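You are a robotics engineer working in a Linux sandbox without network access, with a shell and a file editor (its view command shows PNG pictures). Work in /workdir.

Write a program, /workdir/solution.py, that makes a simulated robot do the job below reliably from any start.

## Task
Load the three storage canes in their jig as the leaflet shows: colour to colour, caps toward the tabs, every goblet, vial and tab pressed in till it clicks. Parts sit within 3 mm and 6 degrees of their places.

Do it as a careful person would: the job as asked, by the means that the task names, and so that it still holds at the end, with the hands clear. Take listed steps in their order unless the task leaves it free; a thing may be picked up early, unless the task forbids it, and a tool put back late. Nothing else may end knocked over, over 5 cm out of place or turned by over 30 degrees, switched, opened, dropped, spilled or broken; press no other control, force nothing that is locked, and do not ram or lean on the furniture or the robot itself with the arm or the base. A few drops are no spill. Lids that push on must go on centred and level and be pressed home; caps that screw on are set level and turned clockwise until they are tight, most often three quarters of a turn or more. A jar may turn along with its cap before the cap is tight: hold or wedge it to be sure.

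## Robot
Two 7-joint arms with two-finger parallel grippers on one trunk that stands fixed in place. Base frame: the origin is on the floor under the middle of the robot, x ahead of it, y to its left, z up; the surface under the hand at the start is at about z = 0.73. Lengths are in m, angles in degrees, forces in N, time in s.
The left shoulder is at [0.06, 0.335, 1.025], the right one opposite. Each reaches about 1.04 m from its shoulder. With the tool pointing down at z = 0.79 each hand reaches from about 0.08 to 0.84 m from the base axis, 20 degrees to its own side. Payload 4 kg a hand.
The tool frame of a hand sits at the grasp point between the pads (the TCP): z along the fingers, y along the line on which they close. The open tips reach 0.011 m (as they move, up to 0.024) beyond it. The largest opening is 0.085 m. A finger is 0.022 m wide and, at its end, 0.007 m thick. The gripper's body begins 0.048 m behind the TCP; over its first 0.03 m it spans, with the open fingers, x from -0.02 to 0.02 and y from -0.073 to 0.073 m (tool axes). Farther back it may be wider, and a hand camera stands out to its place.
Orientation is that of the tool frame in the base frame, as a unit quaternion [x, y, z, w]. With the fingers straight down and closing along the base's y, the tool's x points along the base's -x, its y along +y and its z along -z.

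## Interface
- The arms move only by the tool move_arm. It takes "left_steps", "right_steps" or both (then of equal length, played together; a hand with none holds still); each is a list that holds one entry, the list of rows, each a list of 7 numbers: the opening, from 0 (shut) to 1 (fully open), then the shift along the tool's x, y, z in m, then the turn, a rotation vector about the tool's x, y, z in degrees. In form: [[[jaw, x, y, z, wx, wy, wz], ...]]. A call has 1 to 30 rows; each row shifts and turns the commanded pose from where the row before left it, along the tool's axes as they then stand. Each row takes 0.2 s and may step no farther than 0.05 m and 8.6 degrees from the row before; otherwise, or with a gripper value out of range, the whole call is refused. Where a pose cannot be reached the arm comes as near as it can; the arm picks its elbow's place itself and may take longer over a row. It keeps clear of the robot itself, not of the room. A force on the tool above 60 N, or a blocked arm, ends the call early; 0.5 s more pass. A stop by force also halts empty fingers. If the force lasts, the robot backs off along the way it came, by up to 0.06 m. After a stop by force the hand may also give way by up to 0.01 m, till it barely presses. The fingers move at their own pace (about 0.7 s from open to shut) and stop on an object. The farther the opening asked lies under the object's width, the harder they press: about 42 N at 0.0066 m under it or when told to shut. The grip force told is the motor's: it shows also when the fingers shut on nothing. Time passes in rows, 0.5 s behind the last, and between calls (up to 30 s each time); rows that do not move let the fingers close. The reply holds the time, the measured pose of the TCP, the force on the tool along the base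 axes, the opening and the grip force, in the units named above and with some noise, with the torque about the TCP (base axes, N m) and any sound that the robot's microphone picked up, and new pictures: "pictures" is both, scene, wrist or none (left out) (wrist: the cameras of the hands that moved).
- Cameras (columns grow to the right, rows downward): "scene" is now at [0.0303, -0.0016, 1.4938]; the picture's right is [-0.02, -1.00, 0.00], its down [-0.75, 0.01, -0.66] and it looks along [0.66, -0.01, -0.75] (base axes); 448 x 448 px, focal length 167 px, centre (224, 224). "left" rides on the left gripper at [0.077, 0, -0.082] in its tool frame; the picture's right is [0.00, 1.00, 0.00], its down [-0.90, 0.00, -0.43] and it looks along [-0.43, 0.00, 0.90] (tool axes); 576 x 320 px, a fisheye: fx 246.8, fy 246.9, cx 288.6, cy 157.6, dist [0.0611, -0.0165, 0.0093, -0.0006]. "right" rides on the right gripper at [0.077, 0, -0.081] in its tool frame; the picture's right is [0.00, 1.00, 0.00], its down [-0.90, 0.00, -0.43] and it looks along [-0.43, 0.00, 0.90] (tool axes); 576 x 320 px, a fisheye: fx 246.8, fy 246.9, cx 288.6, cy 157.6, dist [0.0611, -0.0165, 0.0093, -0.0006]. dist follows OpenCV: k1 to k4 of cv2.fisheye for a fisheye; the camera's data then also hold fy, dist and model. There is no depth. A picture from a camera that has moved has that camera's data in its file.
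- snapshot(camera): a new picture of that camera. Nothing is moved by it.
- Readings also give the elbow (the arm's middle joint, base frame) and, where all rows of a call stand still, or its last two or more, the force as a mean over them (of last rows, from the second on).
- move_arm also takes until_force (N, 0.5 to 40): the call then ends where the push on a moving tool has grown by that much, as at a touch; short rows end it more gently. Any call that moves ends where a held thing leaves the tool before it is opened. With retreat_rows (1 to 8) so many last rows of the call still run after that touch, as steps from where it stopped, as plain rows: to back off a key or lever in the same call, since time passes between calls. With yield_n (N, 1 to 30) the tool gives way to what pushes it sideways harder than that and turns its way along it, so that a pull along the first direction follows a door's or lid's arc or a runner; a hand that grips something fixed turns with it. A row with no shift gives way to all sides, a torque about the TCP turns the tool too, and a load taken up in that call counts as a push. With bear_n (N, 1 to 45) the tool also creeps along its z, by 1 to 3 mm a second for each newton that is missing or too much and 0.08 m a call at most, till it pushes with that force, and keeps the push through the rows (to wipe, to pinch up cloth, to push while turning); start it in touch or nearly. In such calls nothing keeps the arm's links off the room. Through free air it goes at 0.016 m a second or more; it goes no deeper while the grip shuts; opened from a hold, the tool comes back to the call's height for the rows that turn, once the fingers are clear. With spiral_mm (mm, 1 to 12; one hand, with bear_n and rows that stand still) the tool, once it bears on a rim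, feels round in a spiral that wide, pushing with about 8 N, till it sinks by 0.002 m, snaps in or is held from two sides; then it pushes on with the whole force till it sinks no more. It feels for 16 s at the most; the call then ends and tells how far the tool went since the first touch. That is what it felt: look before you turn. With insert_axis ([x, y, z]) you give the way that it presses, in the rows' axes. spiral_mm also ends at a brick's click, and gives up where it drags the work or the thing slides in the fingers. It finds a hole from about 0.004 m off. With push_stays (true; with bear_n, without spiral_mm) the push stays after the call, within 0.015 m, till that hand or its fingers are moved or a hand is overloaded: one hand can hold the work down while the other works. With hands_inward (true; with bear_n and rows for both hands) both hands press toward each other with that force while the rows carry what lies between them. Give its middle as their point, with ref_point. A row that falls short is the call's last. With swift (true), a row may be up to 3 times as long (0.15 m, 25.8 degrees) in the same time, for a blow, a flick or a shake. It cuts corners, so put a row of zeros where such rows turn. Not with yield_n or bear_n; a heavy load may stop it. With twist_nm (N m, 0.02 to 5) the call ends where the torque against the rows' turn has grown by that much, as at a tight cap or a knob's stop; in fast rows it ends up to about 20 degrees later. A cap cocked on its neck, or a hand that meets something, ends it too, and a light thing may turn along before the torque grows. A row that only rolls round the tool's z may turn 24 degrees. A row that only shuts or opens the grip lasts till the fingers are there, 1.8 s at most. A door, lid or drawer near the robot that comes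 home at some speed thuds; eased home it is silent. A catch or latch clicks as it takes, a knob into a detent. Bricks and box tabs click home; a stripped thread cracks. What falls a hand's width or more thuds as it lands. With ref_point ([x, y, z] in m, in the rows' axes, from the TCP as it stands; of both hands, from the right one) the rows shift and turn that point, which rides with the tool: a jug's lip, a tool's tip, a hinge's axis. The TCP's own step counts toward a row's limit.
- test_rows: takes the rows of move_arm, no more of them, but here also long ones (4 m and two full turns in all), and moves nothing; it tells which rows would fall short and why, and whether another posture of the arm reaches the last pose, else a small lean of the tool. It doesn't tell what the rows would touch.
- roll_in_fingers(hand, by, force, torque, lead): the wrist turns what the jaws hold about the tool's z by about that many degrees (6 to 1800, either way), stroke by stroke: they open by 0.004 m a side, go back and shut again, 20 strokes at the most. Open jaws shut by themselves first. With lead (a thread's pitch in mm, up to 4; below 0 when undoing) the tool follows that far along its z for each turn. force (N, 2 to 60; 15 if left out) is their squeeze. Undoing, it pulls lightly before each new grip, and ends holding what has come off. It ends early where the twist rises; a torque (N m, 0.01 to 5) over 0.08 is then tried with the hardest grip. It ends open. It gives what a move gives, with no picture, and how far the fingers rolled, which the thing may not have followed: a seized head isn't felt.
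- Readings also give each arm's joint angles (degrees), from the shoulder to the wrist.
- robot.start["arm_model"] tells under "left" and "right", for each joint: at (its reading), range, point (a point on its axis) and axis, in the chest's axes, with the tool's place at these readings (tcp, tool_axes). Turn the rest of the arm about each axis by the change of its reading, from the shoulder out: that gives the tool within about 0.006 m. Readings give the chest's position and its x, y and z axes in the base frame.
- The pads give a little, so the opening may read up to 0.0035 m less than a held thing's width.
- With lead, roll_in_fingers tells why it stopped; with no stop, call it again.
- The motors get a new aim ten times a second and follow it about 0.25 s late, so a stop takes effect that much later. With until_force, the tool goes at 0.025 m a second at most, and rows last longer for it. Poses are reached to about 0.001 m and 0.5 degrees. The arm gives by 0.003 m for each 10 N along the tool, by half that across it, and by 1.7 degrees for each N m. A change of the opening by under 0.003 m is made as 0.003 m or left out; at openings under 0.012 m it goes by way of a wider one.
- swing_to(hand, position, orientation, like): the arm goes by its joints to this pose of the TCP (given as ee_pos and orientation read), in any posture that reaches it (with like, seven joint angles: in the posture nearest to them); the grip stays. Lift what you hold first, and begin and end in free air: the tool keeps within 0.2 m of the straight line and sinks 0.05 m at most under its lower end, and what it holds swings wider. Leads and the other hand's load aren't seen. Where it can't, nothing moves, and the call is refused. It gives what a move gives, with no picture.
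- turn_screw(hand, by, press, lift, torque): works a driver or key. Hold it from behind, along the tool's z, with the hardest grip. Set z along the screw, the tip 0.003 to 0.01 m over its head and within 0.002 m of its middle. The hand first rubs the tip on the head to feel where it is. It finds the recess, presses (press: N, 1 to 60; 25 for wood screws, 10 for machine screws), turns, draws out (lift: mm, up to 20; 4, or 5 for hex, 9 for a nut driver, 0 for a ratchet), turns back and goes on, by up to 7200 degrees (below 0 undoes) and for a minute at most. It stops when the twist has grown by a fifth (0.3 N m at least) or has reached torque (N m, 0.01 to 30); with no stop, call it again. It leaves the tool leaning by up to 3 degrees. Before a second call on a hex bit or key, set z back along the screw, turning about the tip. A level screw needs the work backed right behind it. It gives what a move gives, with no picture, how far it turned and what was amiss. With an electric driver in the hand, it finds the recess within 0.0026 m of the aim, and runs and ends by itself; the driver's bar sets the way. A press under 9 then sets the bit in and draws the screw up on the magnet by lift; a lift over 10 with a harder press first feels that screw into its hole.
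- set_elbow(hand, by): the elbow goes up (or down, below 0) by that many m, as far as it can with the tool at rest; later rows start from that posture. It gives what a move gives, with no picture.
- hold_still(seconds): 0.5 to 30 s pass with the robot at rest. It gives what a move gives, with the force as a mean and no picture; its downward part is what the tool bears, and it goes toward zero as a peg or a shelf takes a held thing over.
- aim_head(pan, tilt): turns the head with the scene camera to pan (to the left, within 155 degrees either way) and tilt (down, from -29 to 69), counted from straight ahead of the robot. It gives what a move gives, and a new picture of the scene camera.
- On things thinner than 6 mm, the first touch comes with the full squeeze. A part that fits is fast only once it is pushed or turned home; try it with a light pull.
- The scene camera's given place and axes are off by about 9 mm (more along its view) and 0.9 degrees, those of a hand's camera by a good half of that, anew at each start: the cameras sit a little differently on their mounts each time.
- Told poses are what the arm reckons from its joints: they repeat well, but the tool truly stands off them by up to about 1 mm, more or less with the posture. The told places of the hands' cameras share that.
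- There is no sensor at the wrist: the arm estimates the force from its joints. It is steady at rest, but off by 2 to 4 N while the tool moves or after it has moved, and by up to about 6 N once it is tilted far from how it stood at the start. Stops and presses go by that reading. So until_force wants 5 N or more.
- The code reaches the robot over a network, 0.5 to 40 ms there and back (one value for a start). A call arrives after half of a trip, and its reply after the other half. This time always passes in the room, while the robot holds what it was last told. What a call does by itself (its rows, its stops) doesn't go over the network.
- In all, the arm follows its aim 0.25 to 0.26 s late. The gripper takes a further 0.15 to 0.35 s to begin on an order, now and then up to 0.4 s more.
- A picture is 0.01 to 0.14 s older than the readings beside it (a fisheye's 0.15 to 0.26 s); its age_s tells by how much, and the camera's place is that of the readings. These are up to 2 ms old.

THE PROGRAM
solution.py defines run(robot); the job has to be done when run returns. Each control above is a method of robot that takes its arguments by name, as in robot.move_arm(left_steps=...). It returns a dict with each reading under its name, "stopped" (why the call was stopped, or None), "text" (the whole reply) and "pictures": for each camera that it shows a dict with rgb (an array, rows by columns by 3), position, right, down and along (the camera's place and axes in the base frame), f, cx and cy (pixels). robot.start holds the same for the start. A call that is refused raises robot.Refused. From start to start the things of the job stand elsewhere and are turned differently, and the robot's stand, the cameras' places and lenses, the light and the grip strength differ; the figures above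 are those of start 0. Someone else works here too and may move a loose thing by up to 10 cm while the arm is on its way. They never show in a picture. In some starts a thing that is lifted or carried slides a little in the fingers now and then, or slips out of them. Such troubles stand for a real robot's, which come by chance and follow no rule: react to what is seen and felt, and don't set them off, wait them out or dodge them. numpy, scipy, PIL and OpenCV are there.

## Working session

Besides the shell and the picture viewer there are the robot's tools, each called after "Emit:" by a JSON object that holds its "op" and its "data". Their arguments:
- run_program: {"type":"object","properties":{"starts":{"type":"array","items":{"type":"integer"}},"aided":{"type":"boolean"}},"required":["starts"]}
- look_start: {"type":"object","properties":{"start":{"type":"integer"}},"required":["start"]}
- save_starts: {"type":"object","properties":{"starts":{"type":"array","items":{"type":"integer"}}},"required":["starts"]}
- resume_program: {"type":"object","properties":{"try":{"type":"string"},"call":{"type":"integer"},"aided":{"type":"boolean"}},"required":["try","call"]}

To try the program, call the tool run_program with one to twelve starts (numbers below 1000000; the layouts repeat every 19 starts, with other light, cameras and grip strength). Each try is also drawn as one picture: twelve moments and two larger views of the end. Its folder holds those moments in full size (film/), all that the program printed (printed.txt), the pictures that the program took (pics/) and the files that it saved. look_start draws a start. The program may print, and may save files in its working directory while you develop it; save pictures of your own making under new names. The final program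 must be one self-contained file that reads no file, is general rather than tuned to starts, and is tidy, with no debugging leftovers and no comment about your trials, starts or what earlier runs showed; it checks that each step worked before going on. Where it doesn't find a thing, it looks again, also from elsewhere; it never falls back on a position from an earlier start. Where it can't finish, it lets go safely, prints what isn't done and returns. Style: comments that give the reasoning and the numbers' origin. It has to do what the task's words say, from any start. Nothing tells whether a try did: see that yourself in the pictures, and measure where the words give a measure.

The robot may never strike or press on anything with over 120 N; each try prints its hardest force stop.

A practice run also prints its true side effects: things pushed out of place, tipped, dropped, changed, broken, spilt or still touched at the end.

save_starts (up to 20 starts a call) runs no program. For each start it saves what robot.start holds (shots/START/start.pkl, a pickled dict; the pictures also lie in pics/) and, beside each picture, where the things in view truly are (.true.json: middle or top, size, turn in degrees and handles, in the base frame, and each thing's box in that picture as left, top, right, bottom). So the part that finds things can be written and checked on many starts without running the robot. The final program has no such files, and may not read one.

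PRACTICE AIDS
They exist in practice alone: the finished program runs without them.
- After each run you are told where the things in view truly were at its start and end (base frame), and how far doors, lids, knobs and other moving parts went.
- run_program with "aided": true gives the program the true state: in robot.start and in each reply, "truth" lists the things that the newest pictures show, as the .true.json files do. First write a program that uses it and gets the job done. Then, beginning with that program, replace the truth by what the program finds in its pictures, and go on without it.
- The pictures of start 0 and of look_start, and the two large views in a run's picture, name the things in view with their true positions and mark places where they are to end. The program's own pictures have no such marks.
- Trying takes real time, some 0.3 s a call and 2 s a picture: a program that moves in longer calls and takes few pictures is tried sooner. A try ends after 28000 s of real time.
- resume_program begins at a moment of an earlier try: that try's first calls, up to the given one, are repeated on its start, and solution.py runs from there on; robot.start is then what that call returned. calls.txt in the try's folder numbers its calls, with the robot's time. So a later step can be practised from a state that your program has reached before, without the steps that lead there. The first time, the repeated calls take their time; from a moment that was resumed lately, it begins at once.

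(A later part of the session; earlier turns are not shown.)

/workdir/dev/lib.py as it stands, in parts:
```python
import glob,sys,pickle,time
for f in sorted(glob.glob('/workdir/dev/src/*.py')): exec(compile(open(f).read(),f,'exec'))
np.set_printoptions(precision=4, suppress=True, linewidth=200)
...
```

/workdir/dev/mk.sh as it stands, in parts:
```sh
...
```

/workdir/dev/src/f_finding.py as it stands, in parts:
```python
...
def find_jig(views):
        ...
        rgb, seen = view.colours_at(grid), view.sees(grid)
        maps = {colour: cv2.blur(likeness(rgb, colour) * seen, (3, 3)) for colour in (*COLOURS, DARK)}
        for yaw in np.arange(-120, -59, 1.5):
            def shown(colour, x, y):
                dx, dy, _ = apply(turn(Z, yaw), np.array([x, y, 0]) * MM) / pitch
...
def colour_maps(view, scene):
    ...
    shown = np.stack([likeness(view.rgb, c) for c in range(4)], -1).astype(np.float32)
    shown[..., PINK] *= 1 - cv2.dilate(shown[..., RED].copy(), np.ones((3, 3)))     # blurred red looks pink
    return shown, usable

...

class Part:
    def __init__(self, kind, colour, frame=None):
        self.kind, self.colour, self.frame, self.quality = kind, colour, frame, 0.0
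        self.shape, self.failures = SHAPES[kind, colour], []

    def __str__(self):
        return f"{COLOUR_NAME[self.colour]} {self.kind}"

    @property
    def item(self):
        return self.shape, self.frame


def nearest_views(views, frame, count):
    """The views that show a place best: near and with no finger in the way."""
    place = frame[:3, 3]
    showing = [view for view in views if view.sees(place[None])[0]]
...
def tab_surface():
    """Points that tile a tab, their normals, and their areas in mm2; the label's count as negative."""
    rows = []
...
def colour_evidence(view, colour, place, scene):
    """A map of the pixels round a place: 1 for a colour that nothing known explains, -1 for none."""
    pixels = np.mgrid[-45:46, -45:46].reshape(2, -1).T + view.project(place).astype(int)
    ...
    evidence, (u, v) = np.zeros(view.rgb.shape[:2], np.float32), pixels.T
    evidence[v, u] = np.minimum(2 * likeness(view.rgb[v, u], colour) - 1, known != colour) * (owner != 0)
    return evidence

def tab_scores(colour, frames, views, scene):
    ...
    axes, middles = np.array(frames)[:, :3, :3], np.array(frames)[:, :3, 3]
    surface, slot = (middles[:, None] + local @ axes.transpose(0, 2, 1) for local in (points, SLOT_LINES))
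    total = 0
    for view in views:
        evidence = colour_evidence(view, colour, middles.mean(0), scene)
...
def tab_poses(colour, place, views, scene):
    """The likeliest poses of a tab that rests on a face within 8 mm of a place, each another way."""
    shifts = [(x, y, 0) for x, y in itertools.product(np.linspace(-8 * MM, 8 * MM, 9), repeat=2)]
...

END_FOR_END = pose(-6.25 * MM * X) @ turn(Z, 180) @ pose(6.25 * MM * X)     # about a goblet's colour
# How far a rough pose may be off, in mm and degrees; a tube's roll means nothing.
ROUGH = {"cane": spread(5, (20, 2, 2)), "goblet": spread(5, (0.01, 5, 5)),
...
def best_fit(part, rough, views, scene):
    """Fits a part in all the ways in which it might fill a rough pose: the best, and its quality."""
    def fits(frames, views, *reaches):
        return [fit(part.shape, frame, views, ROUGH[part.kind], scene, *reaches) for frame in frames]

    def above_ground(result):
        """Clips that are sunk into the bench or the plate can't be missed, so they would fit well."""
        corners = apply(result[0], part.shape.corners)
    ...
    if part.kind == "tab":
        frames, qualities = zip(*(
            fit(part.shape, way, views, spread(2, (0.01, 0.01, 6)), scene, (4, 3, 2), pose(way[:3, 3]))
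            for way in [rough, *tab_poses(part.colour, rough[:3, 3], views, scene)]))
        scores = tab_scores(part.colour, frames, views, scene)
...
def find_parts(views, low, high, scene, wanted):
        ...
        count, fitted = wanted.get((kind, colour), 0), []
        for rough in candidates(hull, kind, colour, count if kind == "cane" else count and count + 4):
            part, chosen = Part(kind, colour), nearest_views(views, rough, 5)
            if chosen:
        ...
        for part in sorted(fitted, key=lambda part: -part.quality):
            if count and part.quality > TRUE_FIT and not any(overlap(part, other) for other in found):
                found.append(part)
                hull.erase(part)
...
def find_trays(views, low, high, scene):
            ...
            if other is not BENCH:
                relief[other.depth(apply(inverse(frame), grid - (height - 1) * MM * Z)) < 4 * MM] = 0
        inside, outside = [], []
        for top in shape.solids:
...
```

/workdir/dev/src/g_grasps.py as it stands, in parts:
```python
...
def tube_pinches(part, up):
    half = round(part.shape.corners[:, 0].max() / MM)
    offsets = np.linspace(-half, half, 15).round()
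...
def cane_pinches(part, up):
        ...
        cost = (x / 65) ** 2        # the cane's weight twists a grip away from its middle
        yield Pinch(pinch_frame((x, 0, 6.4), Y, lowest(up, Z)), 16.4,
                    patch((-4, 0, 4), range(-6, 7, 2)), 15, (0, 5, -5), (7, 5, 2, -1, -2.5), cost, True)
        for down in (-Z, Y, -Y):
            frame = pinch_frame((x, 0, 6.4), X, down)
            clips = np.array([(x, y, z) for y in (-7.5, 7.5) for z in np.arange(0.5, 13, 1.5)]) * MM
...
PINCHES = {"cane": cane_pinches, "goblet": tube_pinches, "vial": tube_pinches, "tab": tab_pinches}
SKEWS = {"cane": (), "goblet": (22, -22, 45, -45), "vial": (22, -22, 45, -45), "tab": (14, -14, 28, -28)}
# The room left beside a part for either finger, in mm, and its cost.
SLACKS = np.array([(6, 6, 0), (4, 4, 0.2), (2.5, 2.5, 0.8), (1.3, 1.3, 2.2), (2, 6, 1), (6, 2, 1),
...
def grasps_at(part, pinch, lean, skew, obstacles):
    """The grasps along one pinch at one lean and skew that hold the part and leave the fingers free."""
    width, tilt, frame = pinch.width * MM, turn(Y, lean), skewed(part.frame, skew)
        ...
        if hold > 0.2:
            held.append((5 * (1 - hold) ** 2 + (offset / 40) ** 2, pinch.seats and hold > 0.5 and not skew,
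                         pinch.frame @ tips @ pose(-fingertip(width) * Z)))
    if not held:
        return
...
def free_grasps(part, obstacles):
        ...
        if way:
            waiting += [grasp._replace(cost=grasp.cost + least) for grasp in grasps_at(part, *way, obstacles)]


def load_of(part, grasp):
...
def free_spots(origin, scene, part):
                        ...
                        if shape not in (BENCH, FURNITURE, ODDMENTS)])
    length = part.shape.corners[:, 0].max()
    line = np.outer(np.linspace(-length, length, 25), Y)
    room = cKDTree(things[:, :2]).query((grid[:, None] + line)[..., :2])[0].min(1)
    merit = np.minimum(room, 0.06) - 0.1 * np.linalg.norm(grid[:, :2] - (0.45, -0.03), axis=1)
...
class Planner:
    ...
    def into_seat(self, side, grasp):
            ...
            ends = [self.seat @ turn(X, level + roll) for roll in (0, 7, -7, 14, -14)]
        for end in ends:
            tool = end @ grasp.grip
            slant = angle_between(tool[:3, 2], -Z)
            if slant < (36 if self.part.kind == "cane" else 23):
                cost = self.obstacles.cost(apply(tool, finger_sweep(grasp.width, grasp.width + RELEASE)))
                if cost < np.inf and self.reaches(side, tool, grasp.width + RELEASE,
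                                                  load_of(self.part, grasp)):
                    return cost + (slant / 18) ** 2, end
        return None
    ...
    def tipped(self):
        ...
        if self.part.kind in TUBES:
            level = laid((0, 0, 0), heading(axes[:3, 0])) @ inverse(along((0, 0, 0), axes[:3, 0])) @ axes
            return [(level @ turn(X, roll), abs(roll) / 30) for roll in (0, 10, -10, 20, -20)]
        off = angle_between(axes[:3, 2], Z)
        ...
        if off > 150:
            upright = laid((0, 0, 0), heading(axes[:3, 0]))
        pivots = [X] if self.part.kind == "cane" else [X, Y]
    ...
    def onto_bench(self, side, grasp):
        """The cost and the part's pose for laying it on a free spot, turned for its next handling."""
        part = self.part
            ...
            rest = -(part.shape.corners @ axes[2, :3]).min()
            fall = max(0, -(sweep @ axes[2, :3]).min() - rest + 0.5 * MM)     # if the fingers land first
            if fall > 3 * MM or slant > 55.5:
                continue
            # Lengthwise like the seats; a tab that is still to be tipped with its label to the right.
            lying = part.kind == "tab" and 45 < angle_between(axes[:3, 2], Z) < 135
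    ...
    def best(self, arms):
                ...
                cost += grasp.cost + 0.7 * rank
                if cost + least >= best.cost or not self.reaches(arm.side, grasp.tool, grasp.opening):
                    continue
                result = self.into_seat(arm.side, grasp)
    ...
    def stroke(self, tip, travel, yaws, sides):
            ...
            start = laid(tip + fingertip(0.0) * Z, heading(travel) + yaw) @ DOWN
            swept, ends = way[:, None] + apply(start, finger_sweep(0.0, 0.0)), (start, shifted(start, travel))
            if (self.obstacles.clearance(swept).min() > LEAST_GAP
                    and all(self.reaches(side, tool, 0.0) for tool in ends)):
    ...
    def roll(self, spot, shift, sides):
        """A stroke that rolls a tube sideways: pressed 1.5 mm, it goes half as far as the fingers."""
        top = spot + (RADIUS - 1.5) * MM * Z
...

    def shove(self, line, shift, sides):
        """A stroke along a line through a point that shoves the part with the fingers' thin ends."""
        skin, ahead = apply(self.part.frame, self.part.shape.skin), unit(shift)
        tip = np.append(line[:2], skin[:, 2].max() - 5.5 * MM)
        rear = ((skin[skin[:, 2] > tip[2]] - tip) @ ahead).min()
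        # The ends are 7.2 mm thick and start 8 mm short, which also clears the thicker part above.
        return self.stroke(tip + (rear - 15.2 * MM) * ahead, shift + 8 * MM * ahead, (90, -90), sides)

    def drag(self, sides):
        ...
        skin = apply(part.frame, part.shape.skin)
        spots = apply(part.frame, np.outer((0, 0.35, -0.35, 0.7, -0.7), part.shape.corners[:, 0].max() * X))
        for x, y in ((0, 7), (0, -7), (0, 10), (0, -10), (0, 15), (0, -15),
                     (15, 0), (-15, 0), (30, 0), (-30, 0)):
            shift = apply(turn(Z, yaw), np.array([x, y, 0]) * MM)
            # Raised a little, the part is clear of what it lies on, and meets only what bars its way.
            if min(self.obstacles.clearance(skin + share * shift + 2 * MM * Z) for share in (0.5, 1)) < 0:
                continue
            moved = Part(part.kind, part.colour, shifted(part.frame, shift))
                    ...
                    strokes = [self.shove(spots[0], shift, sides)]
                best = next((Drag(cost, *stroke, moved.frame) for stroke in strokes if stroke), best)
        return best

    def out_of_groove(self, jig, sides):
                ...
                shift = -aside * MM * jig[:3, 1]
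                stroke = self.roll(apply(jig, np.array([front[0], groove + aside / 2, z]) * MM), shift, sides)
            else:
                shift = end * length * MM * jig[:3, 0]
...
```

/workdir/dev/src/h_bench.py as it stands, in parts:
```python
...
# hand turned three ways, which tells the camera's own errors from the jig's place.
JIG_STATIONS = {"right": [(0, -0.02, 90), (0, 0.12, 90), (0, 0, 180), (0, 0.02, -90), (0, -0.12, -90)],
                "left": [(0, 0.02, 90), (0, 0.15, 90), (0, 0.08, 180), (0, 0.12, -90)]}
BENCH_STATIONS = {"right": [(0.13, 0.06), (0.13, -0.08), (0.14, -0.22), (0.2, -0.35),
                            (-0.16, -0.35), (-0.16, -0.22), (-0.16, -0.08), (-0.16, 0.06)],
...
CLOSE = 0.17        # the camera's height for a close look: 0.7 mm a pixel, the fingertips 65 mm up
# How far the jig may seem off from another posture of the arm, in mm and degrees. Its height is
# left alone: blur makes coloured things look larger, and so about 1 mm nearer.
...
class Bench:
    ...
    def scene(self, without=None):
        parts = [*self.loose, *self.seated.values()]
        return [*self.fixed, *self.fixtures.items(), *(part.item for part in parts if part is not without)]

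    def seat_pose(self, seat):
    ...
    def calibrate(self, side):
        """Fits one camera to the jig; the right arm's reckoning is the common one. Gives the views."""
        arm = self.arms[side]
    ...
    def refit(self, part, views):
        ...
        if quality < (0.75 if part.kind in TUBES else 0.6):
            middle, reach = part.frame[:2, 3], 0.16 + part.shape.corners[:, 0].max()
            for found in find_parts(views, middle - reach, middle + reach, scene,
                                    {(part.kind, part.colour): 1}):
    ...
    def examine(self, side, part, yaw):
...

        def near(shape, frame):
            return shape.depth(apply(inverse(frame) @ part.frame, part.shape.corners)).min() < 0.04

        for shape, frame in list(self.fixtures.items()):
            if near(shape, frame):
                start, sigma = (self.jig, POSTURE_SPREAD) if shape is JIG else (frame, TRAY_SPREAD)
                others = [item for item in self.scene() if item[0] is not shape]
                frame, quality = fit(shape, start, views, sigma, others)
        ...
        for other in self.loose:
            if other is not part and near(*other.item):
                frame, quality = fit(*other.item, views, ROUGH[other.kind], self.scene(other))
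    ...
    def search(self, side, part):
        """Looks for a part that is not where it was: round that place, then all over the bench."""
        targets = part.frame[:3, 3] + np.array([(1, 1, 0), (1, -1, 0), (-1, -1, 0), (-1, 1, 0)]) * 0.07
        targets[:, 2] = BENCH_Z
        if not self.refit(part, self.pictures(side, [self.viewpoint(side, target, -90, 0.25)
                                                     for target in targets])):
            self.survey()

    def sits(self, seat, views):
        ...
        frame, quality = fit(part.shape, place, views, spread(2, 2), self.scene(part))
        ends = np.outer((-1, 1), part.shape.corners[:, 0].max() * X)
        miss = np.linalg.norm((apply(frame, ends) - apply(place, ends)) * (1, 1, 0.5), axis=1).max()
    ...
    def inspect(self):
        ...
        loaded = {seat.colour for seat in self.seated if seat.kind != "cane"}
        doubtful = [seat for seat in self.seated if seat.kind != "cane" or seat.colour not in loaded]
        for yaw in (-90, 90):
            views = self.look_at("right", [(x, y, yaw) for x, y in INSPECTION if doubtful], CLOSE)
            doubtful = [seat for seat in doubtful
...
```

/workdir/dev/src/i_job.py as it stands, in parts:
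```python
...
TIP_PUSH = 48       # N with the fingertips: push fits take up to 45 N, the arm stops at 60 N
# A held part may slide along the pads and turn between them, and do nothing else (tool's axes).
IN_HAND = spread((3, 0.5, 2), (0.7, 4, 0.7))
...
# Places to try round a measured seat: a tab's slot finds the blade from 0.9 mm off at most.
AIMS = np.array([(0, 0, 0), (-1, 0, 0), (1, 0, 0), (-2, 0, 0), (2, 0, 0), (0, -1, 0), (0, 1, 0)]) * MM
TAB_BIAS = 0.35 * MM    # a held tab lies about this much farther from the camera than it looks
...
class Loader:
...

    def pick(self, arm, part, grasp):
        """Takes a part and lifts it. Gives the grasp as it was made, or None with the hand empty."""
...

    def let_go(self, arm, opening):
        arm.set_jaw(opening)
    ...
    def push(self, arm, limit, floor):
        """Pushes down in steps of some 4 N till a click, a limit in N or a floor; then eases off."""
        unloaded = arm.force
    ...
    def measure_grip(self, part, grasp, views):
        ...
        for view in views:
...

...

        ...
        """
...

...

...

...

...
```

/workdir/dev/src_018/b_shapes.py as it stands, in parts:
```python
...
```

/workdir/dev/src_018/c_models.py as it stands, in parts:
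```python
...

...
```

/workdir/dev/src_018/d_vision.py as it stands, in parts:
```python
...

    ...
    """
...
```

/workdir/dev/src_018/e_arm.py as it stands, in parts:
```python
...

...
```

```bash
cd /workdir && cp -r dev/src dev/src_020 && cat > tmp/tidy1.py <<'E'
def edit(name, *pairs):
    path='/workdir/dev/src/'+name; s=open(path).read()
    for a,b in pairs:
        assert s.count(a)==1,(name,s.count(a),a)
        s=s.replace(a,b)
    open(path,'w').write(s)

edit('a_basics.py',('import collections\n','''"""Loads three storage canes in their jig, in the order of the leaflet.

The hand cameras are calibrated on the jig, and the parts are found by fitting their shapes to the
colour edges in several pictures. Each handling is planned from close pictures: a part goes straight
into its seat if it can, else it is first laid down or tipped over to be taken anew. A part counts
as seated by its click, and all are checked by sight at the end.

Lengths are in m unless a comment or a factor MM says otherwise, angles in degrees, forces in N.
"""
import collections
'''))
edit('b_shapes.py',
('''            nearest[near[hit]], colour[near[hit]], owner[near[hit]] = enter[hit], solid.colour, index
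''','''            near = near[hit]
            nearest[near], colour[near], owner[near] = enter[hit], solid.colour, index
'''))
edit('c_models.py',
('''        solids += [box((x + side * 6.7, x + side * 10), (y + posts - 3, y + posts + 3), (4, 20.5), OTHER)
                   for side in (-1, 1)]
''','''        solids += [box((x + side * 6.7, x + side * 10), (y + posts - 3, y + posts + 3),
                       (4, 20.5), OTHER) for side in (-1, 1)]
'''),
('''         Shape(pale_topped((-50, 50), (-75, 75), (0, 4)) + pale_topped((-56.5, 56.5), (75, 87), (0, 12))
''','''         Shape(pale_topped((-50, 50), (-75, 75), (0, 4))
               + pale_topped((-56.5, 56.5), (75, 87), (0, 12))
'''),
('''        solids += [box((-11, 11), (side * half, side * (half + 7.2)), (tip - 38, tip), OTHER),
                   box((-11, 11), (side * half, side * (half + 13.5)), (tip - 40, tip - 6.3), OTHER),
''','''        pad, thin, thick = (side * (half + thickness) for thickness in (0, 7.2, 13.5))
        solids += [box((-11, 11), (pad, thin), (tip - 38, tip), OTHER),
                   box((-11, 11), (pad, thick), (tip - 40, tip - 6.3), OTHER),
'''),
('''"""A leaflet on its stand, 310 mm long and leaning back by 29 degrees, with the room under it."""''',
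 '''"""A leaflet on its stand, 310 mm long and leaning back 29 degrees, and the room under it."""'''))
edit('d_vision.py',
('''    The two arms reckon the same place up to 2 mm apart; base turns this arm's poses into common ones.''',
 '''    The arms reckon the same place up to 2 mm apart; base turns this one's poses into common ones.'''),
('''(len(flat) // 1024 + 1, 1024, 2))      # remap limits a row's length''','''(len(flat) // 1024 + 1, 1024, 2))  # remap limits a row's length'''),
('''    colour, owner = (a.reshape(-1, 4) for a in cast(scene, view.eye, view.rays(probes).reshape(-1, 3)))
    colour = np.minimum(colour, OTHER)
''','''    colour, owner = cast(scene, view.eye, view.rays(probes).reshape(-1, 3))
    colour, owner = np.minimum(colour, OTHER).reshape(-1, 4), owner.reshape(-1, 4)
'''))
edit('e_arm.py',
('''JOINT_SIGNS = {"left": np.array([-1, 1, 1, 1, 1, 1, 1]), "right": np.array([1, 1, -1, 1, -1, 1, -1])}''',
 '''JOINT_SIGNS = {"left": np.array([-1, 1, 1, 1, 1, 1, 1]),
               "right": np.array([1, 1, -1, 1, -1, 1, -1])}'''),
('''PARKED = {"left": laid((0.36, 0.55, 1.05), 180) @ DOWN, "right": laid((0.38, -0.37, 1.05), 180) @ DOWN}''',
 '''# High over the bench's near corners, out of the other arm's way; a wall stands on the right.
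PARKED = {"left": laid((0.36, 0.55, 1.05), 180) @ DOWN,
          "right": laid((0.38, -0.37, 1.05), 180) @ DOWN}'''),
('''            if (joints is not None and np.minimum(joints - JOINT_LOW, JOINT_HIGH - joints).min() > spare
''','''            if (joints is not None
                    and np.minimum(joints - JOINT_LOW, JOINT_HIGH - joints).min() > spare
'''),
('''        for share, y in itertools.product((0.1, 0.2, 0.4, 0.7, 1), SHOULDER[side][1] * np.array([0.3, 1])):
            high = joints_for(side, laid((0.42, y, 1.02), 180) @ DOWN, 15)
''','''        for share, outward in itertools.product((0.1, 0.2, 0.4, 0.7, 1), (0.3, 1)):
            high = joints_for(side, laid((0.42, outward * SHOULDER[side][1], 1.02), 180) @ DOWN, 15)
'''),
('''"""Whether a part has snapped in, and not popped out again, since sounds were last cleared."""''',
 '''"""Whether a part has snapped in, and not popped out again, since sounds were cleared."""'''),
('''        for first in range(0, len(rows), 30):
            self.note(self.robot.move_arm(**{f"{self.side}_steps": [rows[first:first + 30]]}, **options))
''','''        for first in range(0, len(rows), 30):       # a call takes 30 rows of 8.6 degrees at most
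            steps = {f"{self.side}_steps": [rows[first:first + 30]]}
            self.note(self.robot.move_arm(**steps, **options))
'''))
edit('f_finding.py',
('''        maps = {colour: cv2.blur(likeness(rgb, colour) * seen, (3, 3)) for colour in (*COLOURS, DARK)}
''','''        maps = {colour: cv2.blur(likeness(rgb, colour) * seen, (3, 3))
                for colour in (*COLOURS, DARK)}
'''),
('''    shown[..., PINK] *= 1 - cv2.dilate(shown[..., RED].copy(), np.ones((3, 3)))     # blurred red looks pink
''','''    # The blurred rim of a red thing looks pink too.
    shown[..., PINK] *= 1 - cv2.dilate(shown[..., RED].copy(), np.ones((3, 3)))
'''),
('''"""Points that tile a tab, their normals, and their areas in mm2; the label's count as negative."""''',
 '''"""Points that tile a tab, their normals, and their areas in mm2; the label's are negative."""'''),
('''"""A map of the pixels round a place: 1 for a colour that nothing known explains, -1 for none."""''',
 '''"""A map of pixels round a place: 1 for a colour that nothing known explains, -1 for none."""'''),
('''    evidence[v, u] = np.minimum(2 * likeness(view.rgb[v, u], colour) - 1, known != colour) * (owner != 0)
''','''    shown = 2 * likeness(view.rgb[v, u], colour) - 1
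    evidence[v, u] = np.minimum(shown, known != colour) * (owner != 0)
'''),
('''    surface, slot = (middles[:, None] + local @ axes.transpose(0, 2, 1) for local in (points, SLOT_LINES))
''','''    surface, slot = (middles[:, None] + local @ axes.transpose(0, 2, 1)
                     for local in (points, SLOT_LINES))
'''),
('''"""The likeliest poses of a tab that rests on a face within 8 mm of a place, each another way."""''',
 '''"""The likeliest poses of a tab that rests on a face within 8 mm of a place, no two alike."""'''),
('''END_FOR_END = pose(-6.25 * MM * X) @ turn(Z, 180) @ pose(6.25 * MM * X)     # about a goblet's colour
''','''# Turns a goblet round about the middle of its coloured length.
END_FOR_END = pose(-6.25 * MM * X) @ turn(Z, 180) @ pose(6.25 * MM * X)
'''),
('''"""Fits a part in all the ways in which it might fill a rough pose: the best, and its quality."""''',
 '''"""Fits a part in all the ways in which it might fill a rough pose: the best and its quality."""'''),
('''        return [fit(part.shape, frame, views, ROUGH[part.kind], scene, *reaches) for frame in frames]
''','''        return [fit(part.shape, way, views, ROUGH[part.kind], scene, *reaches) for way in frames]
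'''),
('''"""Clips that are sunk into the bench or the plate can't be missed, so they would fit well."""''',
 '''"""Clips sunk into the bench or the plate can't be missed, so they would fit too well."""'''),
('''        frames, qualities = zip(*(
            fit(part.shape, way, views, spread(2, (0.01, 0.01, 6)), scene, (4, 3, 2), pose(way[:3, 3]))
''','''        level = spread(2, (0.01, 0.01, 6))
        frames, qualities = zip(*(
            fit(part.shape, way, views, level, scene, (4, 3, 2), pose(way[:3, 3]))
'''),
('''        for rough in candidates(hull, kind, colour, count if kind == "cane" else count and count + 4):
''','''        spares = 4 if count and kind != "cane" else 0     # other things share a small part's colour
        for rough in candidates(hull, kind, colour, count + spares):
'''),
('''            if count and part.quality > TRUE_FIT and not any(overlap(part, other) for other in found):
''','''            if (count and part.quality > TRUE_FIT
                    and not any(overlap(part, other) for other in found)):
'''),
('''                relief[other.depth(apply(inverse(frame), grid - (height - 1) * MM * Z)) < 4 * MM] = 0
''','''                floor = apply(inverse(frame), grid - (height - 1) * MM * Z)
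                relief[other.depth(floor) < 4 * MM] = 0
'''))
edit('g_grasps.py',
('''        yield Pinch(pinch_frame((x, 0, 6.4), Y, lowest(up, Z)), 16.4,
                    patch((-4, 0, 4), range(-6, 7, 2)), 15, (0, 5, -5), (7, 5, 2, -1, -2.5), cost, True)
''','''        yield Pinch(pinch_frame((x, 0, 6.4), Y, lowest(up, Z)), 16.4,
                    patch((-4, 0, 4), range(-6, 7, 2)), 15, (0, 5, -5), (7, 5, 2, -1, -2.5),
                    cost, True)
'''),
('''SKEWS = {"cane": (), "goblet": (22, -22, 45, -45), "vial": (22, -22, 45, -45), "tab": (14, -14, 28, -28)}''',
 '''SKEWS = {"cane": (), "goblet": (22, -22, 45, -45), "vial": (22, -22, 45, -45),
         "tab": (14, -14, 28, -28)}'''),
('''"""The grasps along one pinch at one lean and skew that hold the part and leave the fingers free."""''',
 '''"""The grasps along one pinch at one lean and skew that hold the part with the fingers free."""'''),
('''            held.append((5 * (1 - hold) ** 2 + (offset / 40) ** 2, pinch.seats and hold > 0.5 and not skew,
''','''            held.append((5 * (1 - hold) ** 2 + (offset / 40) ** 2,
                         pinch.seats and hold > 0.5 and not skew,
'''),
('''            waiting += [grasp._replace(cost=grasp.cost + least) for grasp in grasps_at(part, *way, obstacles)]
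''','''            waiting += [grasp._replace(cost=grasp.cost + least)
                        for grasp in grasps_at(part, *way, obstacles)]
'''),
('''        for end in ends:
            tool = end @ grasp.grip
''','''        opened = grasp.width + RELEASE
        for end in ends:
            tool = end @ grasp.grip
'''),
('''                cost = self.obstacles.cost(apply(tool, finger_sweep(grasp.width, grasp.width + RELEASE)))
                if cost < np.inf and self.reaches(side, tool, grasp.width + RELEASE,
                                                  load_of(self.part, grasp)):
''','''                cost = self.obstacles.cost(apply(tool, finger_sweep(grasp.width, opened)))
                if cost < np.inf and self.reaches(side, tool, opened, load_of(self.part, grasp)):
'''),
('''            level = laid((0, 0, 0), heading(axes[:3, 0])) @ inverse(along((0, 0, 0), axes[:3, 0])) @ axes
''','''            axis = axes[:3, 0]
            level = turn(Z, heading(axis)) @ inverse(along((0, 0, 0), axis)) @ axes
'''),
('''            upright = laid((0, 0, 0), heading(axes[:3, 0]))''','''            upright = turn(Z, heading(axes[:3, 0]))'''),
('''"""The cost and the part's pose for laying it on a free spot, turned for its next handling."""''',
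 '''"""The cost and the part's pose for laying it on a free spot, turned for the next grasp."""'''),
('''            fall = max(0, -(sweep @ axes[2, :3]).min() - rest + 0.5 * MM)     # if the fingers land first
''','''            # Where the fingers reach lower than the part, it has to drop the rest of the way.
            fall = max(0, -(sweep @ axes[2, :3]).min() - rest + 0.5 * MM)
'''),
('''# Lengthwise like the seats; a tab that is still to be tipped with its label to the right.''',
 '''# Lengthwise like the seats; a tab still to be tipped with its label to the right.'''),
('''                if cost + least >= best.cost or not self.reaches(arm.side, grasp.tool, grasp.opening):
''','''                if (cost + least >= best.cost
                        or not self.reaches(arm.side, grasp.tool, grasp.opening)):
'''),
('''            swept, ends = way[:, None] + apply(start, finger_sweep(0.0, 0.0)), (start, shifted(start, travel))
''','''            ends = start, shifted(start, travel)
            swept = way[:, None] + apply(start, finger_sweep(0.0, 0.0))
'''),
('''"""A stroke that rolls a tube sideways: pressed 1.5 mm, it goes half as far as the fingers."""''',
 '''"""A stroke that presses a tube by 1.5 mm and rolls it, half as far as the fingers go."""'''),
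('''    def shove(self, line, shift, sides):
        """A stroke along a line through a point that shoves the part with the fingers' thin ends."""
''','''    def shove(self, spot, shift, sides):
        """A stroke toward a spot that shoves the part from behind with the fingers' thin ends."""
'''),
('tip = np.append(line[:2],','tip = np.append(spot[:2],'),
('''        return self.stroke(tip + (rear - 15.2 * MM) * ahead, shift + 8 * MM * ahead, (90, -90), sides)
''','''        tip += (rear - 15.2 * MM) * ahead
        return self.stroke(tip, shift + 8 * MM * ahead, (90, -90), sides)
'''),
('''        spots = apply(part.frame, np.outer((0, 0.35, -0.35, 0.7, -0.7), part.shape.corners[:, 0].max() * X))
''','''        spots = apply(part.frame, np.outer((0, 0.35, -0.35, 0.7, -0.7), part.half_length * X))
'''),
('''            # Raised a little, the part is clear of what it lies on, and meets only what bars its way.
            if min(self.obstacles.clearance(skin + share * shift + 2 * MM * Z) for share in (0.5, 1)) < 0:
''','''            # Raised a little, the part clears what it lies on and meets only what bars its way.
            if any(self.obstacles.clearance(skin + share * shift + 2 * MM * Z) < 0
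                   for share in (0.5, 1)):
'''),
('''                best = next((Drag(cost, *stroke, moved.frame) for stroke in strokes if stroke), best)
''','''                stroke = next(filter(None, strokes), None)
                if stroke:
                    best = Drag(cost, *stroke, moved.frame)
'''),
('''                stroke = self.roll(apply(jig, np.array([front[0], groove + aside / 2, z]) * MM), shift, sides)
''','''                spot = apply(jig, np.array([front[0], groove + aside / 2, z]) * MM)
                stroke = self.roll(spot, shift, sides)
'''),
('''    half = round(part.shape.corners[:, 0].max() / MM)''','''    half = round(part.half_length / MM)'''),
('''    length = part.shape.corners[:, 0].max()
    line = np.outer(np.linspace(-length, length, 25), Y)
''','''    line = np.outer(np.linspace(-1, 1, 25), part.half_length * Y)
'''))
edit('f_finding.py',
('''class Part:
    def __init__(self, kind, colour, frame=None):
        self.kind, self.colour, self.frame, self.quality = kind, colour, frame, 0.0
        self.shape, self.failures = SHAPES[kind, colour], []

    def __str__(self):
        return f"{COLOUR_NAME[self.colour]} {self.kind}"

    @property
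    def item(self):
        return self.shape, self.frame
''','''class Part:
    """A cane, goblet, vial or tab: its pose, how well that fits, and grasps that failed on it."""

    def __init__(self, kind, colour, frame=None):
        self.kind, self.colour, self.frame, self.quality = kind, colour, frame, 0.0
        self.shape, self.failures = SHAPES[kind, colour], []
        self.half_length = self.shape.corners[:, 0].max()

    @property
    def item(self):
        return self.shape, self.frame

    def gap_to(self, shape, frame):
        """About how near the part comes to another thing."""
        return shape.depth(apply(inverse(frame) @ self.frame, self.shape.skin)).min()
'''))
edit('h_bench.py',
('''JIG_STATIONS = {"right": [(0, -0.02, 90), (0, 0.12, 90), (0, 0, 180), (0, 0.02, -90), (0, -0.12, -90)],
''','''JIG_STATIONS = {"right": [(0, -0.02, 90), (0, 0.12, 90), (0, 0, 180),
                          (0, 0.02, -90), (0, -0.12, -90)],
'''),
('''        parts = [*self.loose, *self.seated.values()]
        return [*self.fixed, *self.fixtures.items(), *(part.item for part in parts if part is not without)]
''','''        """All known things as (shape, pose), but for one part."""
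        parts = [part.item for part in (*self.loose, *self.seated.values()) if part is not without]
        return [*self.fixed, *self.fixtures.items(), *parts]
'''),
('''"""Fits one camera to the jig; the right arm's reckoning is the common one. Gives the views."""''',
 '''"""Fits a camera to the jig and gives its views. The right arm's poses are the common ones."""'''.replace("Fits a camera to the jig and gives its views. The right arm's poses are the common ones.","Fits a camera to the jig and gives its views. The right arm sets the common frame.")),
('''        targets = part.frame[:3, 3] + np.array([(1, 1, 0), (1, -1, 0), (-1, -1, 0), (-1, 1, 0)]) * 0.07
        targets[:, 2] = BENCH_Z
        if not self.refit(part, self.pictures(side, [self.viewpoint(side, target, -90, 0.25)
                                                     for target in targets])):
''','''        x, y = part.frame[:2, 3]
        tools = [self.viewpoint(side, np.array([x + dx, y + dy, BENCH_Z]), -90, 0.25)
                 for dx, dy in 0.07 * np.array([(1, 1), (1, -1), (-1, -1), (-1, 1)])]
        if not self.refit(part, self.pictures(side, tools)):
'''),
('''        doubtful = [seat for seat in self.seated if seat.kind != "cane" or seat.colour not in loaded]
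''','''        doubtful = [seat for seat in self.seated
                    if seat.kind != "cane" or seat.colour not in loaded]
'''),
('''            middle, reach = part.frame[:2, 3], 0.16 + part.shape.corners[:, 0].max()
''','''            middle, reach = part.frame[:2, 3], 0.16 + part.half_length
'''),
('''np.outer((-1, 1), part.shape.corners[:, 0].max() * X)''','''np.outer((-1, 1), part.half_length * X)'''),
('''
        def near(shape, frame):
            return shape.depth(apply(inverse(frame) @ part.frame, part.shape.corners)).min() < 0.04

        for shape, frame in list(self.fixtures.items()):
            if near(shape, frame):
''','''        for shape, frame in list(self.fixtures.items()):
            if part.gap_to(shape, frame) < NEARBY:
'''),
('''and near(*other.item):''','''and part.gap_to(*other.item) < NEARBY:'''),
('''# How far the jig may seem off''','''NEARBY = 0.04       # as far as open fingers reach out from a part
# How far the jig may seem off'''))
edit('i_job.py',
('''AIMS = np.array([(0, 0, 0), (-1, 0, 0), (1, 0, 0), (-2, 0, 0), (2, 0, 0), (0, -1, 0), (0, 1, 0)]) * MM''',
 '''AIMS = np.array([(x, 0, 0) for x in (0, -1, 1, -2, 2)] + [(0, -1, 0), (0, 1, 0)]) * MM'''),
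('''"""Pushes down in steps of some 4 N till a click, a limit in N or a floor; then eases off."""''',
 '''"""Pushes down in steps of some 4 N till a click, a limit or a floor; then eases off."""'''),
('''            held, quality = fit(part.shape, view.tool @ inverse(grasp.grip), [view], sigma,
                                self.bench.scene(part), (12, 8, 5, 3, 2), view.tool @ pose(0.02 * Z))
''','''            tips = view.tool @ pose(0.02 * Z)
            held, quality = fit(part.shape, view.tool @ inverse(grasp.grip), [view], sigma,
                                self.bench.scene(part), (12, 8, 5, 3, 2), tips)
'''),
('''        slid = part.kind == "tab" and distance_between(inverse(grip), inverse(grasp.grip)) > 1.5 * MM
        return None if slid or quality < 0.3 else grip
''','''        slid = distance_between(inverse(grip), inverse(grasp.grip)) > 1.5 * MM
        return None if quality < 0.3 or (slid and part.kind == "tab") else grip
'''),
('''        A vial that is clicked into the cane shows its place along the rail better than the cane does.''',
 '''        A vial clicked into the cane shows its place along the rail better than the cane does.'''),
('''            mark = min((other for other in bench.seated if other.colour == seat.colour),
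                       key=lambda other: (other.kind != "vial", other.kind != "cane", abs(other.x - seat.x)))
''','''            vials = [other for other in bench.seated if other[:2] == ("vial", seat.colour)]
            mark = min(vials, key=lambda vial: abs(vial.x - seat.x), default=cane_of(seat))
'''),
('''            others = [(other, motion @ place) for other, place in bench.scene(part) if other is not shape]
''','''            others = [(other, motion @ place) for other, place in bench.scene(part)
                      if other is not shape]
'''),
('''            lined_up = self.line_up(arm, part, grasp, planned, seat) if self.holds(arm, grasp) else None
            if lined_up is None:
''','''            lined_up = self.holds(arm, grasp) and self.line_up(arm, part, grasp, planned, seat)
            if not lined_up:
'''),
('''"""Presses a landed part in and lets it go. It counts as seated by its click, a cane by sight."""''',
 '''"""Presses a landed part in and lets go. It is seated by its click, or a cane by sight."""'''),
('''"""A part has slipped out: the arm stops where that happens, so the search begins below it."""''',
 '''"""A part has slipped out. The arm stops where that happens, so the search begins there."""'''),
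('''            if other.shape.depth(apply(inverse(other.frame) @ part.frame, part.shape.skin)).min() < 0.015:
''','''            if part.gap_to(*other.item) < 0.015:
'''),
('''        for other, scene in without.items():    # one of them may bar the way out of a groove
            if not drag and risk > 9 and Planner(bench.room, scene, part, None).out_of_groove(bench.jig, sides):
                self.handle(other, None, patient=False)
                return True
''','''        if not drag and risk > 9:
            for other, scene in without.items():    # one of them may bar the way out of a groove
                if Planner(bench.room, scene, part, None).out_of_groove(bench.jig, sides):
                    self.handle(other, None, patient=False)
                    return True
'''),
('''# The arm that takes the part has to measure it itself, since each reckons a little differently.''',
 '''# The arm that takes the part has to measure it, since each reckons a little differently.'''),
('''                self.lower(arm, shifted(arm.aim, Z * (BENCH_Z + fingertip(arm.width) - arm.aim[2, 3])))
''','''                height = arm.aim[2, 3] - fingertip(arm.width) - BENCH_Z
                self.lower(arm, shifted(arm.aim, -height * Z))
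'''),
('''            # What lies on the jig goes first; then from left to right, so arms change but once.
            pairs = [(part, seat) for seat in seats for part in bench.loose
                     if (part.kind, part.colour) == seat[:2]]
            part, seat = min(pairs, default=(None, seats[0]), key=lambda pair: (
                self.tries[pair[0]] // 4, not bench.on_jig(pair[0]), -round(pair[0].frame[1, 3], 2)))
''','''            pairs = [(part, seat) for seat in seats for part in bench.loose
                     if (part.kind, part.colour) == seat[:2]]
            part, seat = min(pairs, key=lambda pair: self.rank(pair[0]), default=(None, seats[0]))
'''),
('''    def next_handling(self):
''','''    def rank(self, part):
        """What lies on the jig goes first, then from left to right, so that arms seldom change.

        A part that has had four tries lets the others go ahead, which may free it.
        """
        return self.tries[part] // 4, not self.bench.on_jig(part), -round(part.frame[1, 3], 2)

    def next_handling(self):
'''),
('''        frame = pose(frame[:3, 3]) @ turn(unit(np.cross(down, -Z)), angle_between(down, -Z)) @ pose(axes=frame[:3, :3])
''','''        tip = turn(unit(np.cross(down, -Z)), angle_between(down, -Z))
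        frame = pose(frame[:3, 3], tip[:3, :3] @ frame[:3, :3])
'''),
('''            print(f"Not done: the {COLOUR_NAME[seat.colour]} {seat.kind} at {seat.x:.0f} mm along its rail.")
''','''            print(f"Not done: the {COLOUR_NAME[seat.colour]} {seat.kind}"
                  f" at {seat.x:.0f} mm from the middle of its rail.")
'''),
('''        level = laid((0, 0, 0), heading((end @ grasp.grip)[:3, 0]))''','''        level = turn(Z, heading((end @ grasp.grip)[:3, 0]))'''),
('''self.tries[seat] < 12]''','''self.tries[seat] < TRIES]'''),
('''self.tries[key] < 12 and''','''self.tries[key] < TRIES and'''),
('''self.tries[seat] += 1 if part else 6''','''self.tries[seat] += 1 if part else TRIES // 2     # two searches for a missing part'''),
('''# A held part may slide along''','''TRIES = 12          # handlings for one seat; a tab on its label takes three, and a slip one more
# A held part may slide along'''))

# pick: split into shorter steps
s=open('/workdir/dev/src/i_job.py').read()
a=s.index('    def pick(self, arm, part, grasp):'); b=s.index('    def let_go(self, arm, opening):')
s=s[:a]+'''    def last_look(self, arm, part, grasp):
        """From 30 mm short of a grasp: its pose with this posture's error taken out.

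        None if the part is no longer there, as when someone has moved it meanwhile.
        """
        frame, quality = fit(*part.item, [arm.look()], spread(1, 1), self.bench.scene(part))
        tool = frame @ inverse(part.frame) @ grasp.tool
        log("last look", "%.2f" % quality, es(inverse(grasp.tool) @ tool))
        return tool if quality > 0.3 and distance_between(tool, grasp.tool) < 3 * MM else None

    def grip_and_lift(self, arm, part, grasp, tool):
        """Goes in to a pose, shuts the jaws and lifts. Gives the grasp as it was made, or None."""
        arm.move(backed_off(tool, 0.025))
        untouched = arm.move(tool, step=0.004, until_force=TOUCH)
        if distance_between(arm.tool, tool) < (2.5 if untouched else 1.5) * MM:
            arm.set_jaw(0)
            grasp = grasp._replace(grip=grasp.grip @ inverse(tool) @ arm.tool)
            if (self.holds(arm, grasp) and arm.move_by(0.015 * Z, step=0.003, until_force=30)
                    and self.rise(arm, load_of(part, grasp)) and self.holds(arm, grasp)):
                return grasp
            if arm.width > 3 * MM and distance_between(arm.tool, tool) > 5 * MM:
                arm.move(tool, step=0.004, until_force=TOUCH)   # held askew: back down with it
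            arm.set_jaw(max(grasp.opening, arm.width + 4 * MM))
        arm.move(backed_off(arm.aim, 0.02))
        return None

    def pick(self, arm, part, grasp):
        """Takes a part. Gives the grasp as it was made, or None with the hand empty and raised."""
        arm.set_jaw(grasp.opening)
        if self.go_over(arm, backed_off(grasp.tool)):
            if arm.move(backed_off(grasp.tool), step=0.005, until_force=TOUCH + 2):
                tool = self.last_look(arm, part, grasp)
                made = None if tool is None else self.grip_and_lift(arm, part, grasp, tool)
                if made:
                    return made
            self.rise(arm)
        part.failures.append(grasp.tool)
        return None

'''+s[b:]
open('/workdir/dev/src/i_job.py','w').write(s)
E
python3 tmp/tidy1.py && echo 'Part.__str__ = lambda self: f"{COLOUR_NAME[self.colour]} {self.kind}"' >> dev/hooks.py && echo 'Part.__str__ = lambda self: f"{COLOUR_NAME[self.colour]} {self.kind}"' >> dev/lib.py; awk 'length>100{print FILENAME":"FNR": "$0}' dev/src/*.py | sed 's/dev.src.//' | grep -v " log("; grep -n "corners\[:, 0\].max" dev/src/*.py
```

```text
dev/src/f_finding.py:142:        self.half_length = self.shape.corners[:, 0].max()
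```

```bash
cd /workdir && python3 - <<'E'
import glob,re,collections,numpy as np
d=collections.defaultdict(list); L=collections.defaultdict(list); S=collections.defaultdict(list)
for f in glob.glob('runs/020*/log.txt')+glob.glob('runs/017*/log.txt'):
    k=None;n=0
    for l in open(f):
        if l.startswith('>> handle'): k=l.split()[4]; n=0
        if l.startswith('held'): n=0; d[k,'held'].append(float(l.split()[1]))
        if l.startswith('seat '): d[k,'jig' if n==0 else 'carrier'].append(float(l.split()[1])); n+=1
        if l.startswith('landed'): L[k].append(float(l.split()[1]))
        if l.startswith('last look'): d[k,'last'].append(float(l.split()[2]))
        if l.startswith('sits') and '020' in f: w=l.split(); S[w[2]].append((float(w[3][1:]),float(w[5])))
for k,v in sorted(d.items()): print(k,len(v),np.round(np.percentile(v,[0,2,10,50,100]),2))
for k,v in L.items(): print('landed',k,len(v),np.round(np.percentile(v,[0,10,50,90,100]),1), sum(x>4 for x in v))
for k,v in S.items(): v=np.array(v); print('sits',k,len(v),'q',np.percentile(v[:,0],[0,10,50]),'miss',np.percentile(v[:,1],[50,90,100]))
E
```

```text
('cane', 'held') 62 [0.64 0.66 0.71 0.85 0.92]
('cane', 'jig') 31 [0.51 0.51 0.53 0.65 0.88]
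('cane', 'last') 35 [0.42 0.56 0.72 0.78 0.87]
('goblet', 'carrier') 36 [0.   0.   0.   0.74 0.81]
('goblet', 'held') 72 [0.53 0.53 0.55 0.85 0.93]
('goblet', 'jig') 36 [0.4  0.41 0.47 0.54 0.83]
('goblet', 'last') 46 [0.   0.66 0.78 0.86 0.93]
('tab', 'carrier') 31 [0.   0.   0.   0.43 0.85]
('tab', 'held') 62 [0.38 0.42 0.45 0.49 0.67]
('tab', 'jig') 31 [0.35 0.37 0.42 0.76 0.86]
('tab', 'last') 75 [0.   0.46 0.5  0.7  0.91]
('vial', 'carrier') 90 [0.   0.   0.   0.72 0.91]
('vial', 'held') 180 [0.66 0.72 0.76 0.85 0.96]
('vial', 'jig') 90 [0.21 0.22 0.31 0.5  0.8 ]
('vial', 'last') 129 [0.   0.81 0.83 0.89 0.95]
landed cane 33 [-1.3 -0.6  0.3  3.8  5. ] 2
landed goblet 36 [0.8 1.  1.6 2.4 2.6] 0
landed vial 90 [0.5 0.7 1.1 1.6 2.5] 0
landed tab 39 [ 1.1  1.3  1.9  9.  10.1] 9
sits cane 18 q [0.63  0.637 0.7  ] miss [0.95 1.33 1.6 ]
sits goblet 18 q [0.81  0.851 0.95 ] miss [1.15 1.71 2.6 ]
sits vial 54 q [0.78 0.85 0.9 ] miss [0.6 0.9 1.3]
sits tab 18 q [0.68  0.721 0.81 ] miss [0.95 1.43 1.8 ]
```

```bash
cd /workdir && python3 - <<'E'
import glob,re,collections,numpy as np
for f in sorted(glob.glob('runs/020*/log.txt')):
    k=None;n=0;out=[]
    for l in open(f):
        if l.startswith('>> handle'): k=' '.join(l.split()[3:5])+' '+l.split()[-3]; call=l.split()[-1]; n=0
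        if l.startswith('held'): n=0
        if l.startswith('seat '):
            n+=1
            if n==1: qj=l.split()[1]
            if n==2: q=l.split()[1]; sh=l[10:].split(']')[0].strip('[ ').split()[0]
        if l.startswith('landed') and 'cane' not in k and (float(q)<0.3 or 'tab' in k): print(f[5:16],call,k,qj,q,sh,l.strip())
E
```

```text
020_start20 423 red vial 42 0.54 0.00 -0.14 landed 0.6 [0. 0. 0.] yaw 90
020_start20 473 red vial 94 0.75 0.00 -0.5 landed 0.6 [0. 0. 0.] yaw 90
020_start20 553 blue vial 42 0.61 0.00 -0.09 landed 1.0 [0. 0. 0.] yaw 90
020_start20 595 blue vial 94 0.67 0.00 -0.18 landed 1.3 [0. 0. 0.] yaw 90
020_start20 828 green tab 131 0.76 0.00 -0.54 landed 1.7 [ 0.  -0.3  0. ] yaw 90
020_start20 893 blue tab 131 0.80 0.00 -0.01 landed 1.4 [-0.  -0.3  0. ] yaw 90
020_start20 988 red tab 131 0.79 0.00 -0.3 landed 8.0 [-0.  -0.3  0. ] yaw 90
020_start20 988 red tab 131 0.79 0.00 -0.3 landed 1.7 [0.  0.6 0. ] yaw 90
020_start21 773 green vial 42 0.80 0.00 -0.51 landed 1.6 [0. 0. 0.] yaw 90
020_start21 877 blue tab 131 0.74 0.00 -0.2 landed 2.2 [ 0.  -0.3  0. ] yaw 90
020_start21 975 red tab 131 0.76 0.00 -0.65 landed 1.8 [-0.  -0.3  0. ] yaw 90
020_start21 1042 green tab 131 0.39 0.77 0.49 landed 2.7 [-0.   0.3  0. ] yaw -90
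020_start24 769 green tab 131 0.72 0.00 -0.39 landed 1.6 [-0.  -0.3  0. ] yaw 90
020_start24 864 red tab 131 0.77 0.00 -0.04 landed 2.5 [-0.  -0.3  0. ] yaw 90
020_start24 956 blue tab 131 0.79 0.00 -0.32 landed 2.9 [-0.  -0.3  0. ] yaw 90
020_start25 533 blue vial 42 0.74 0.00 -0.42 landed 1.5 [0. 0. 0.] yaw 90
020_start25 576 blue vial 94 0.70 0.00 -0.16 landed 1.2 [0. 0. 0.] yaw 90
020_start25 769 red tab 131 0.86 0.00 -0.07 landed 1.8 [-0.  -0.3  0. ] yaw 90
020_start25 837 blue tab 131 0.81 0.00 -0.04 landed 1.3 [-0.  -0.3  0. ] yaw 90
020_start25 905 green tab 131 0.77 0.00 -0.45 landed 1.9 [-0.  -0.3  0. ] yaw 90
020_start26 425 red vial 42 0.48 0.00 -0.92 landed 1.7 [0. 0. 0.] yaw 90
020_start26 464 red vial 94 0.77 0.00 -0.75 landed 1.1 [0. 0. 0.] yaw 90
020_start26 548 blue vial 42 0.51 0.00 -0.52 landed 1.0 [0. 0. 0.] yaw 90
020_start26 616 blue vial 94 0.77 0.00 -0.03 landed 1.0 [0. 0. 0.] yaw 90
020_start26 805 green tab 131 0.78 0.00 -0.16 landed 1.2 [-0.  -0.3  0. ] yaw 90
020_start26 906 red tab 131 0.82 0.00 -0.21 landed 1.7 [-0.  -0.3  0. ] yaw 90
020_start26 973 blue tab 131 0.40 0.85 0.65 landed 1.9 [-0.   0.3  0. ] yaw -90
020_start27 798 green vial 94 0.72 0.00 -0.41 landed 1.6 [0. 0. 0.] yaw 90
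020_start27 867 green tab 131 0.42 0.78 0.04 landed 2.4 [0.  0.3 0. ] yaw -91
020_start27 995 red tab 131 0.54 0.70 0.36 landed 1.3 [0.  0.3 0. ] yaw -90
020_start27 1087 blue tab 131 0.74 0.00 -0.2 landed 2.0 [ 0.  -0.3  0. ] yaw 90
```

```bash
cd /workdir && python3 - <<'E'
import glob,re,collections,numpy as np
for f in sorted(glob.glob('runs/01[6789]*/log.txt')+glob.glob('runs/020*/log.txt')):
    k=None;n=0;out=[]
    for l in open(f):
        if l.startswith('>> handle'): k=' '.join(l.split()[3:5])+' '+l.split()[-3]; call=l.split()[-1]; n=0
        if l.startswith('held'): n=0
        if l.startswith('seat '):
            n+=1
            if n==1: qj=l.split()[1]
            if n==2: q=l.split()[1]; sh=l[10:].split(']')[0].strip('[ ').split()[0]
        if l.startswith('landed') and ('goblet' in k or '-10' in k) and (float(q)<0.55): print(f[5:16],call,k,qj,q,sh,l.strip())
E
```

```text
017_start33 1268 red goblet -87.8 0.48 0.00 0.41 landed 1.3 [0. 0. 0.] yaw -90
017_start33 1333 red goblet -87.8 0.53 0.00 0.5 landed 1.1 [0. 0. 0.] yaw -90
017_start33 1397 red goblet -87.8 0.41 0.00 0.29 landed 2.5 [0. 0. 0.] yaw -90
017_start33 1461 red goblet -87.8 0.51 0.00 0.38 landed 1.9 [0. 0. 0.] yaw -90
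017_start33 1525 red goblet -87.8 0.47 0.00 0.36 landed 2.4 [0. 0. 0.] yaw -90
017_start33 1589 red goblet -87.8 0.50 0.00 0.41 landed 2.6 [0. 0. 0.] yaw -90
```

```bash
cd /workdir && python3 - <<'E'
p='dev/src/i_job.py'; s=open(p).read()
a='''        if not (bench.sits(seat, bench.close_views(arm.side, part, yaw_of(arm.aim)))
                if seat.kind == "cane" else arm.clicked):
            bench.loose.append(bench.seated.pop(seat))
'''
b='''        if seat.kind == "cane":
            if not bench.sits(seat, bench.close_views(arm.side, part, yaw_of(arm.aim))):
                bench.loose.append(bench.seated.pop(seat))
        elif not arm.clicked:
            bench.loose.append(bench.seated.pop(seat))
            bench.inspect()     # its cane may have come out
'''
assert a in s; open(p,'w').write(s.replace(a,b))
E
cat > dev/final.sh <<'E'
#!/bin/bash
# the program without any development aid
cd /workdir; cat dev/src/*.py | grep -v '^ *log(' > solution.py; python3 -c "import runpy; runpy.run_path('/workdir/solution.py')"; wc -l solution.py; md5sum solution.py
E
chmod +x dev/final.sh; dev/final.sh; export OMP_NUM_THREADS=1; python3 tmp/g2.py | tail -18 | cut -c1-170; dev/mk.sh ''
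```

```text
2267 solution.py
417fca541a592969b75d46932df165fd  solution.py
goblet -60 28 0 None drag None groove None 7s
goblet 20 -23 0 None drag None groove ('right', array([-42.7, -23. ,  38.9]), array([ 85.8, -23. ,  38.9])) 6s
goblet 100 -30 5 None drag None groove ('right', array([ 37. , -23. ,  38.9]), array([ 85.1, -23. ,  38.9])) 2s
vial -88 23 0 right bench cost 5.4 grasp 1.0 w46.0 open58.0 slant 0 drag None groove None 2s
vial -88 33 0 right bench cost 6.9 grasp 2.5 w46.0 open58.0 slant 0 drag None groove None 2s
vial -88 13 180 right bench cost 7.7 grasp 2.5 w46.0 open58.0 slant 0 drag None groove None 2s
vial -88 23 12 right bench cost 7.8 grasp 3.5 w47.0 open59.0 slant 0 drag None groove None 2s
vial -60 28 0 right bench cost 5.8 grasp 1.4 w46.0 open58.0 slant 0 drag None groove None 2s
vial 20 -23 0 right bench cost 5.4 grasp 1.0 w46.0 open58.0 slant 0 drag None groove None 2s
vial 100 -30 5 right bench cost 9.1 grasp 4.8 w47.0 open52.2 slant 0 drag None groove None 2s
tab -88 23 0 right bench cost 4.4 grasp 0.0 w12.0 open24.0 slant 0 drag None groove None 3s
tab -88 33 0 right bench cost 5.2 grasp 0.8 w12.0 open20.0 slant 0 drag None groove None 2s
tab -88 13 180 right bench cost 5.8 grasp 0.7 w12.0 open20.0 slant 0 drag None groove None 1s
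tab -88 23 12 right bench cost 6.6 grasp 2.2 w12.0 open20.0 slant 0 drag None groove None 2s
tab -60 28 0 right bench cost 4.8 grasp 0.4 w12.0 open24.0 slant 0 drag None groove None 1s
tab 20 -23 0 right bench cost 4.4 grasp 0.0 w12.0 open24.0 slant 0 drag None groove None 1s
tab 100 -30 5 right bench cost 5.6 grasp 1.3 w12.0 open24.0 slant 0 drag None groove None 1s
tab 20 -23 45 right bench cost 16.7 grasp 12.2 w12.0 open27.9 slant 29 drag None groove ('right', array([ -5.1, -23. ,  43.7]), array([148.9, -23. ,  43.7])) 1s
```

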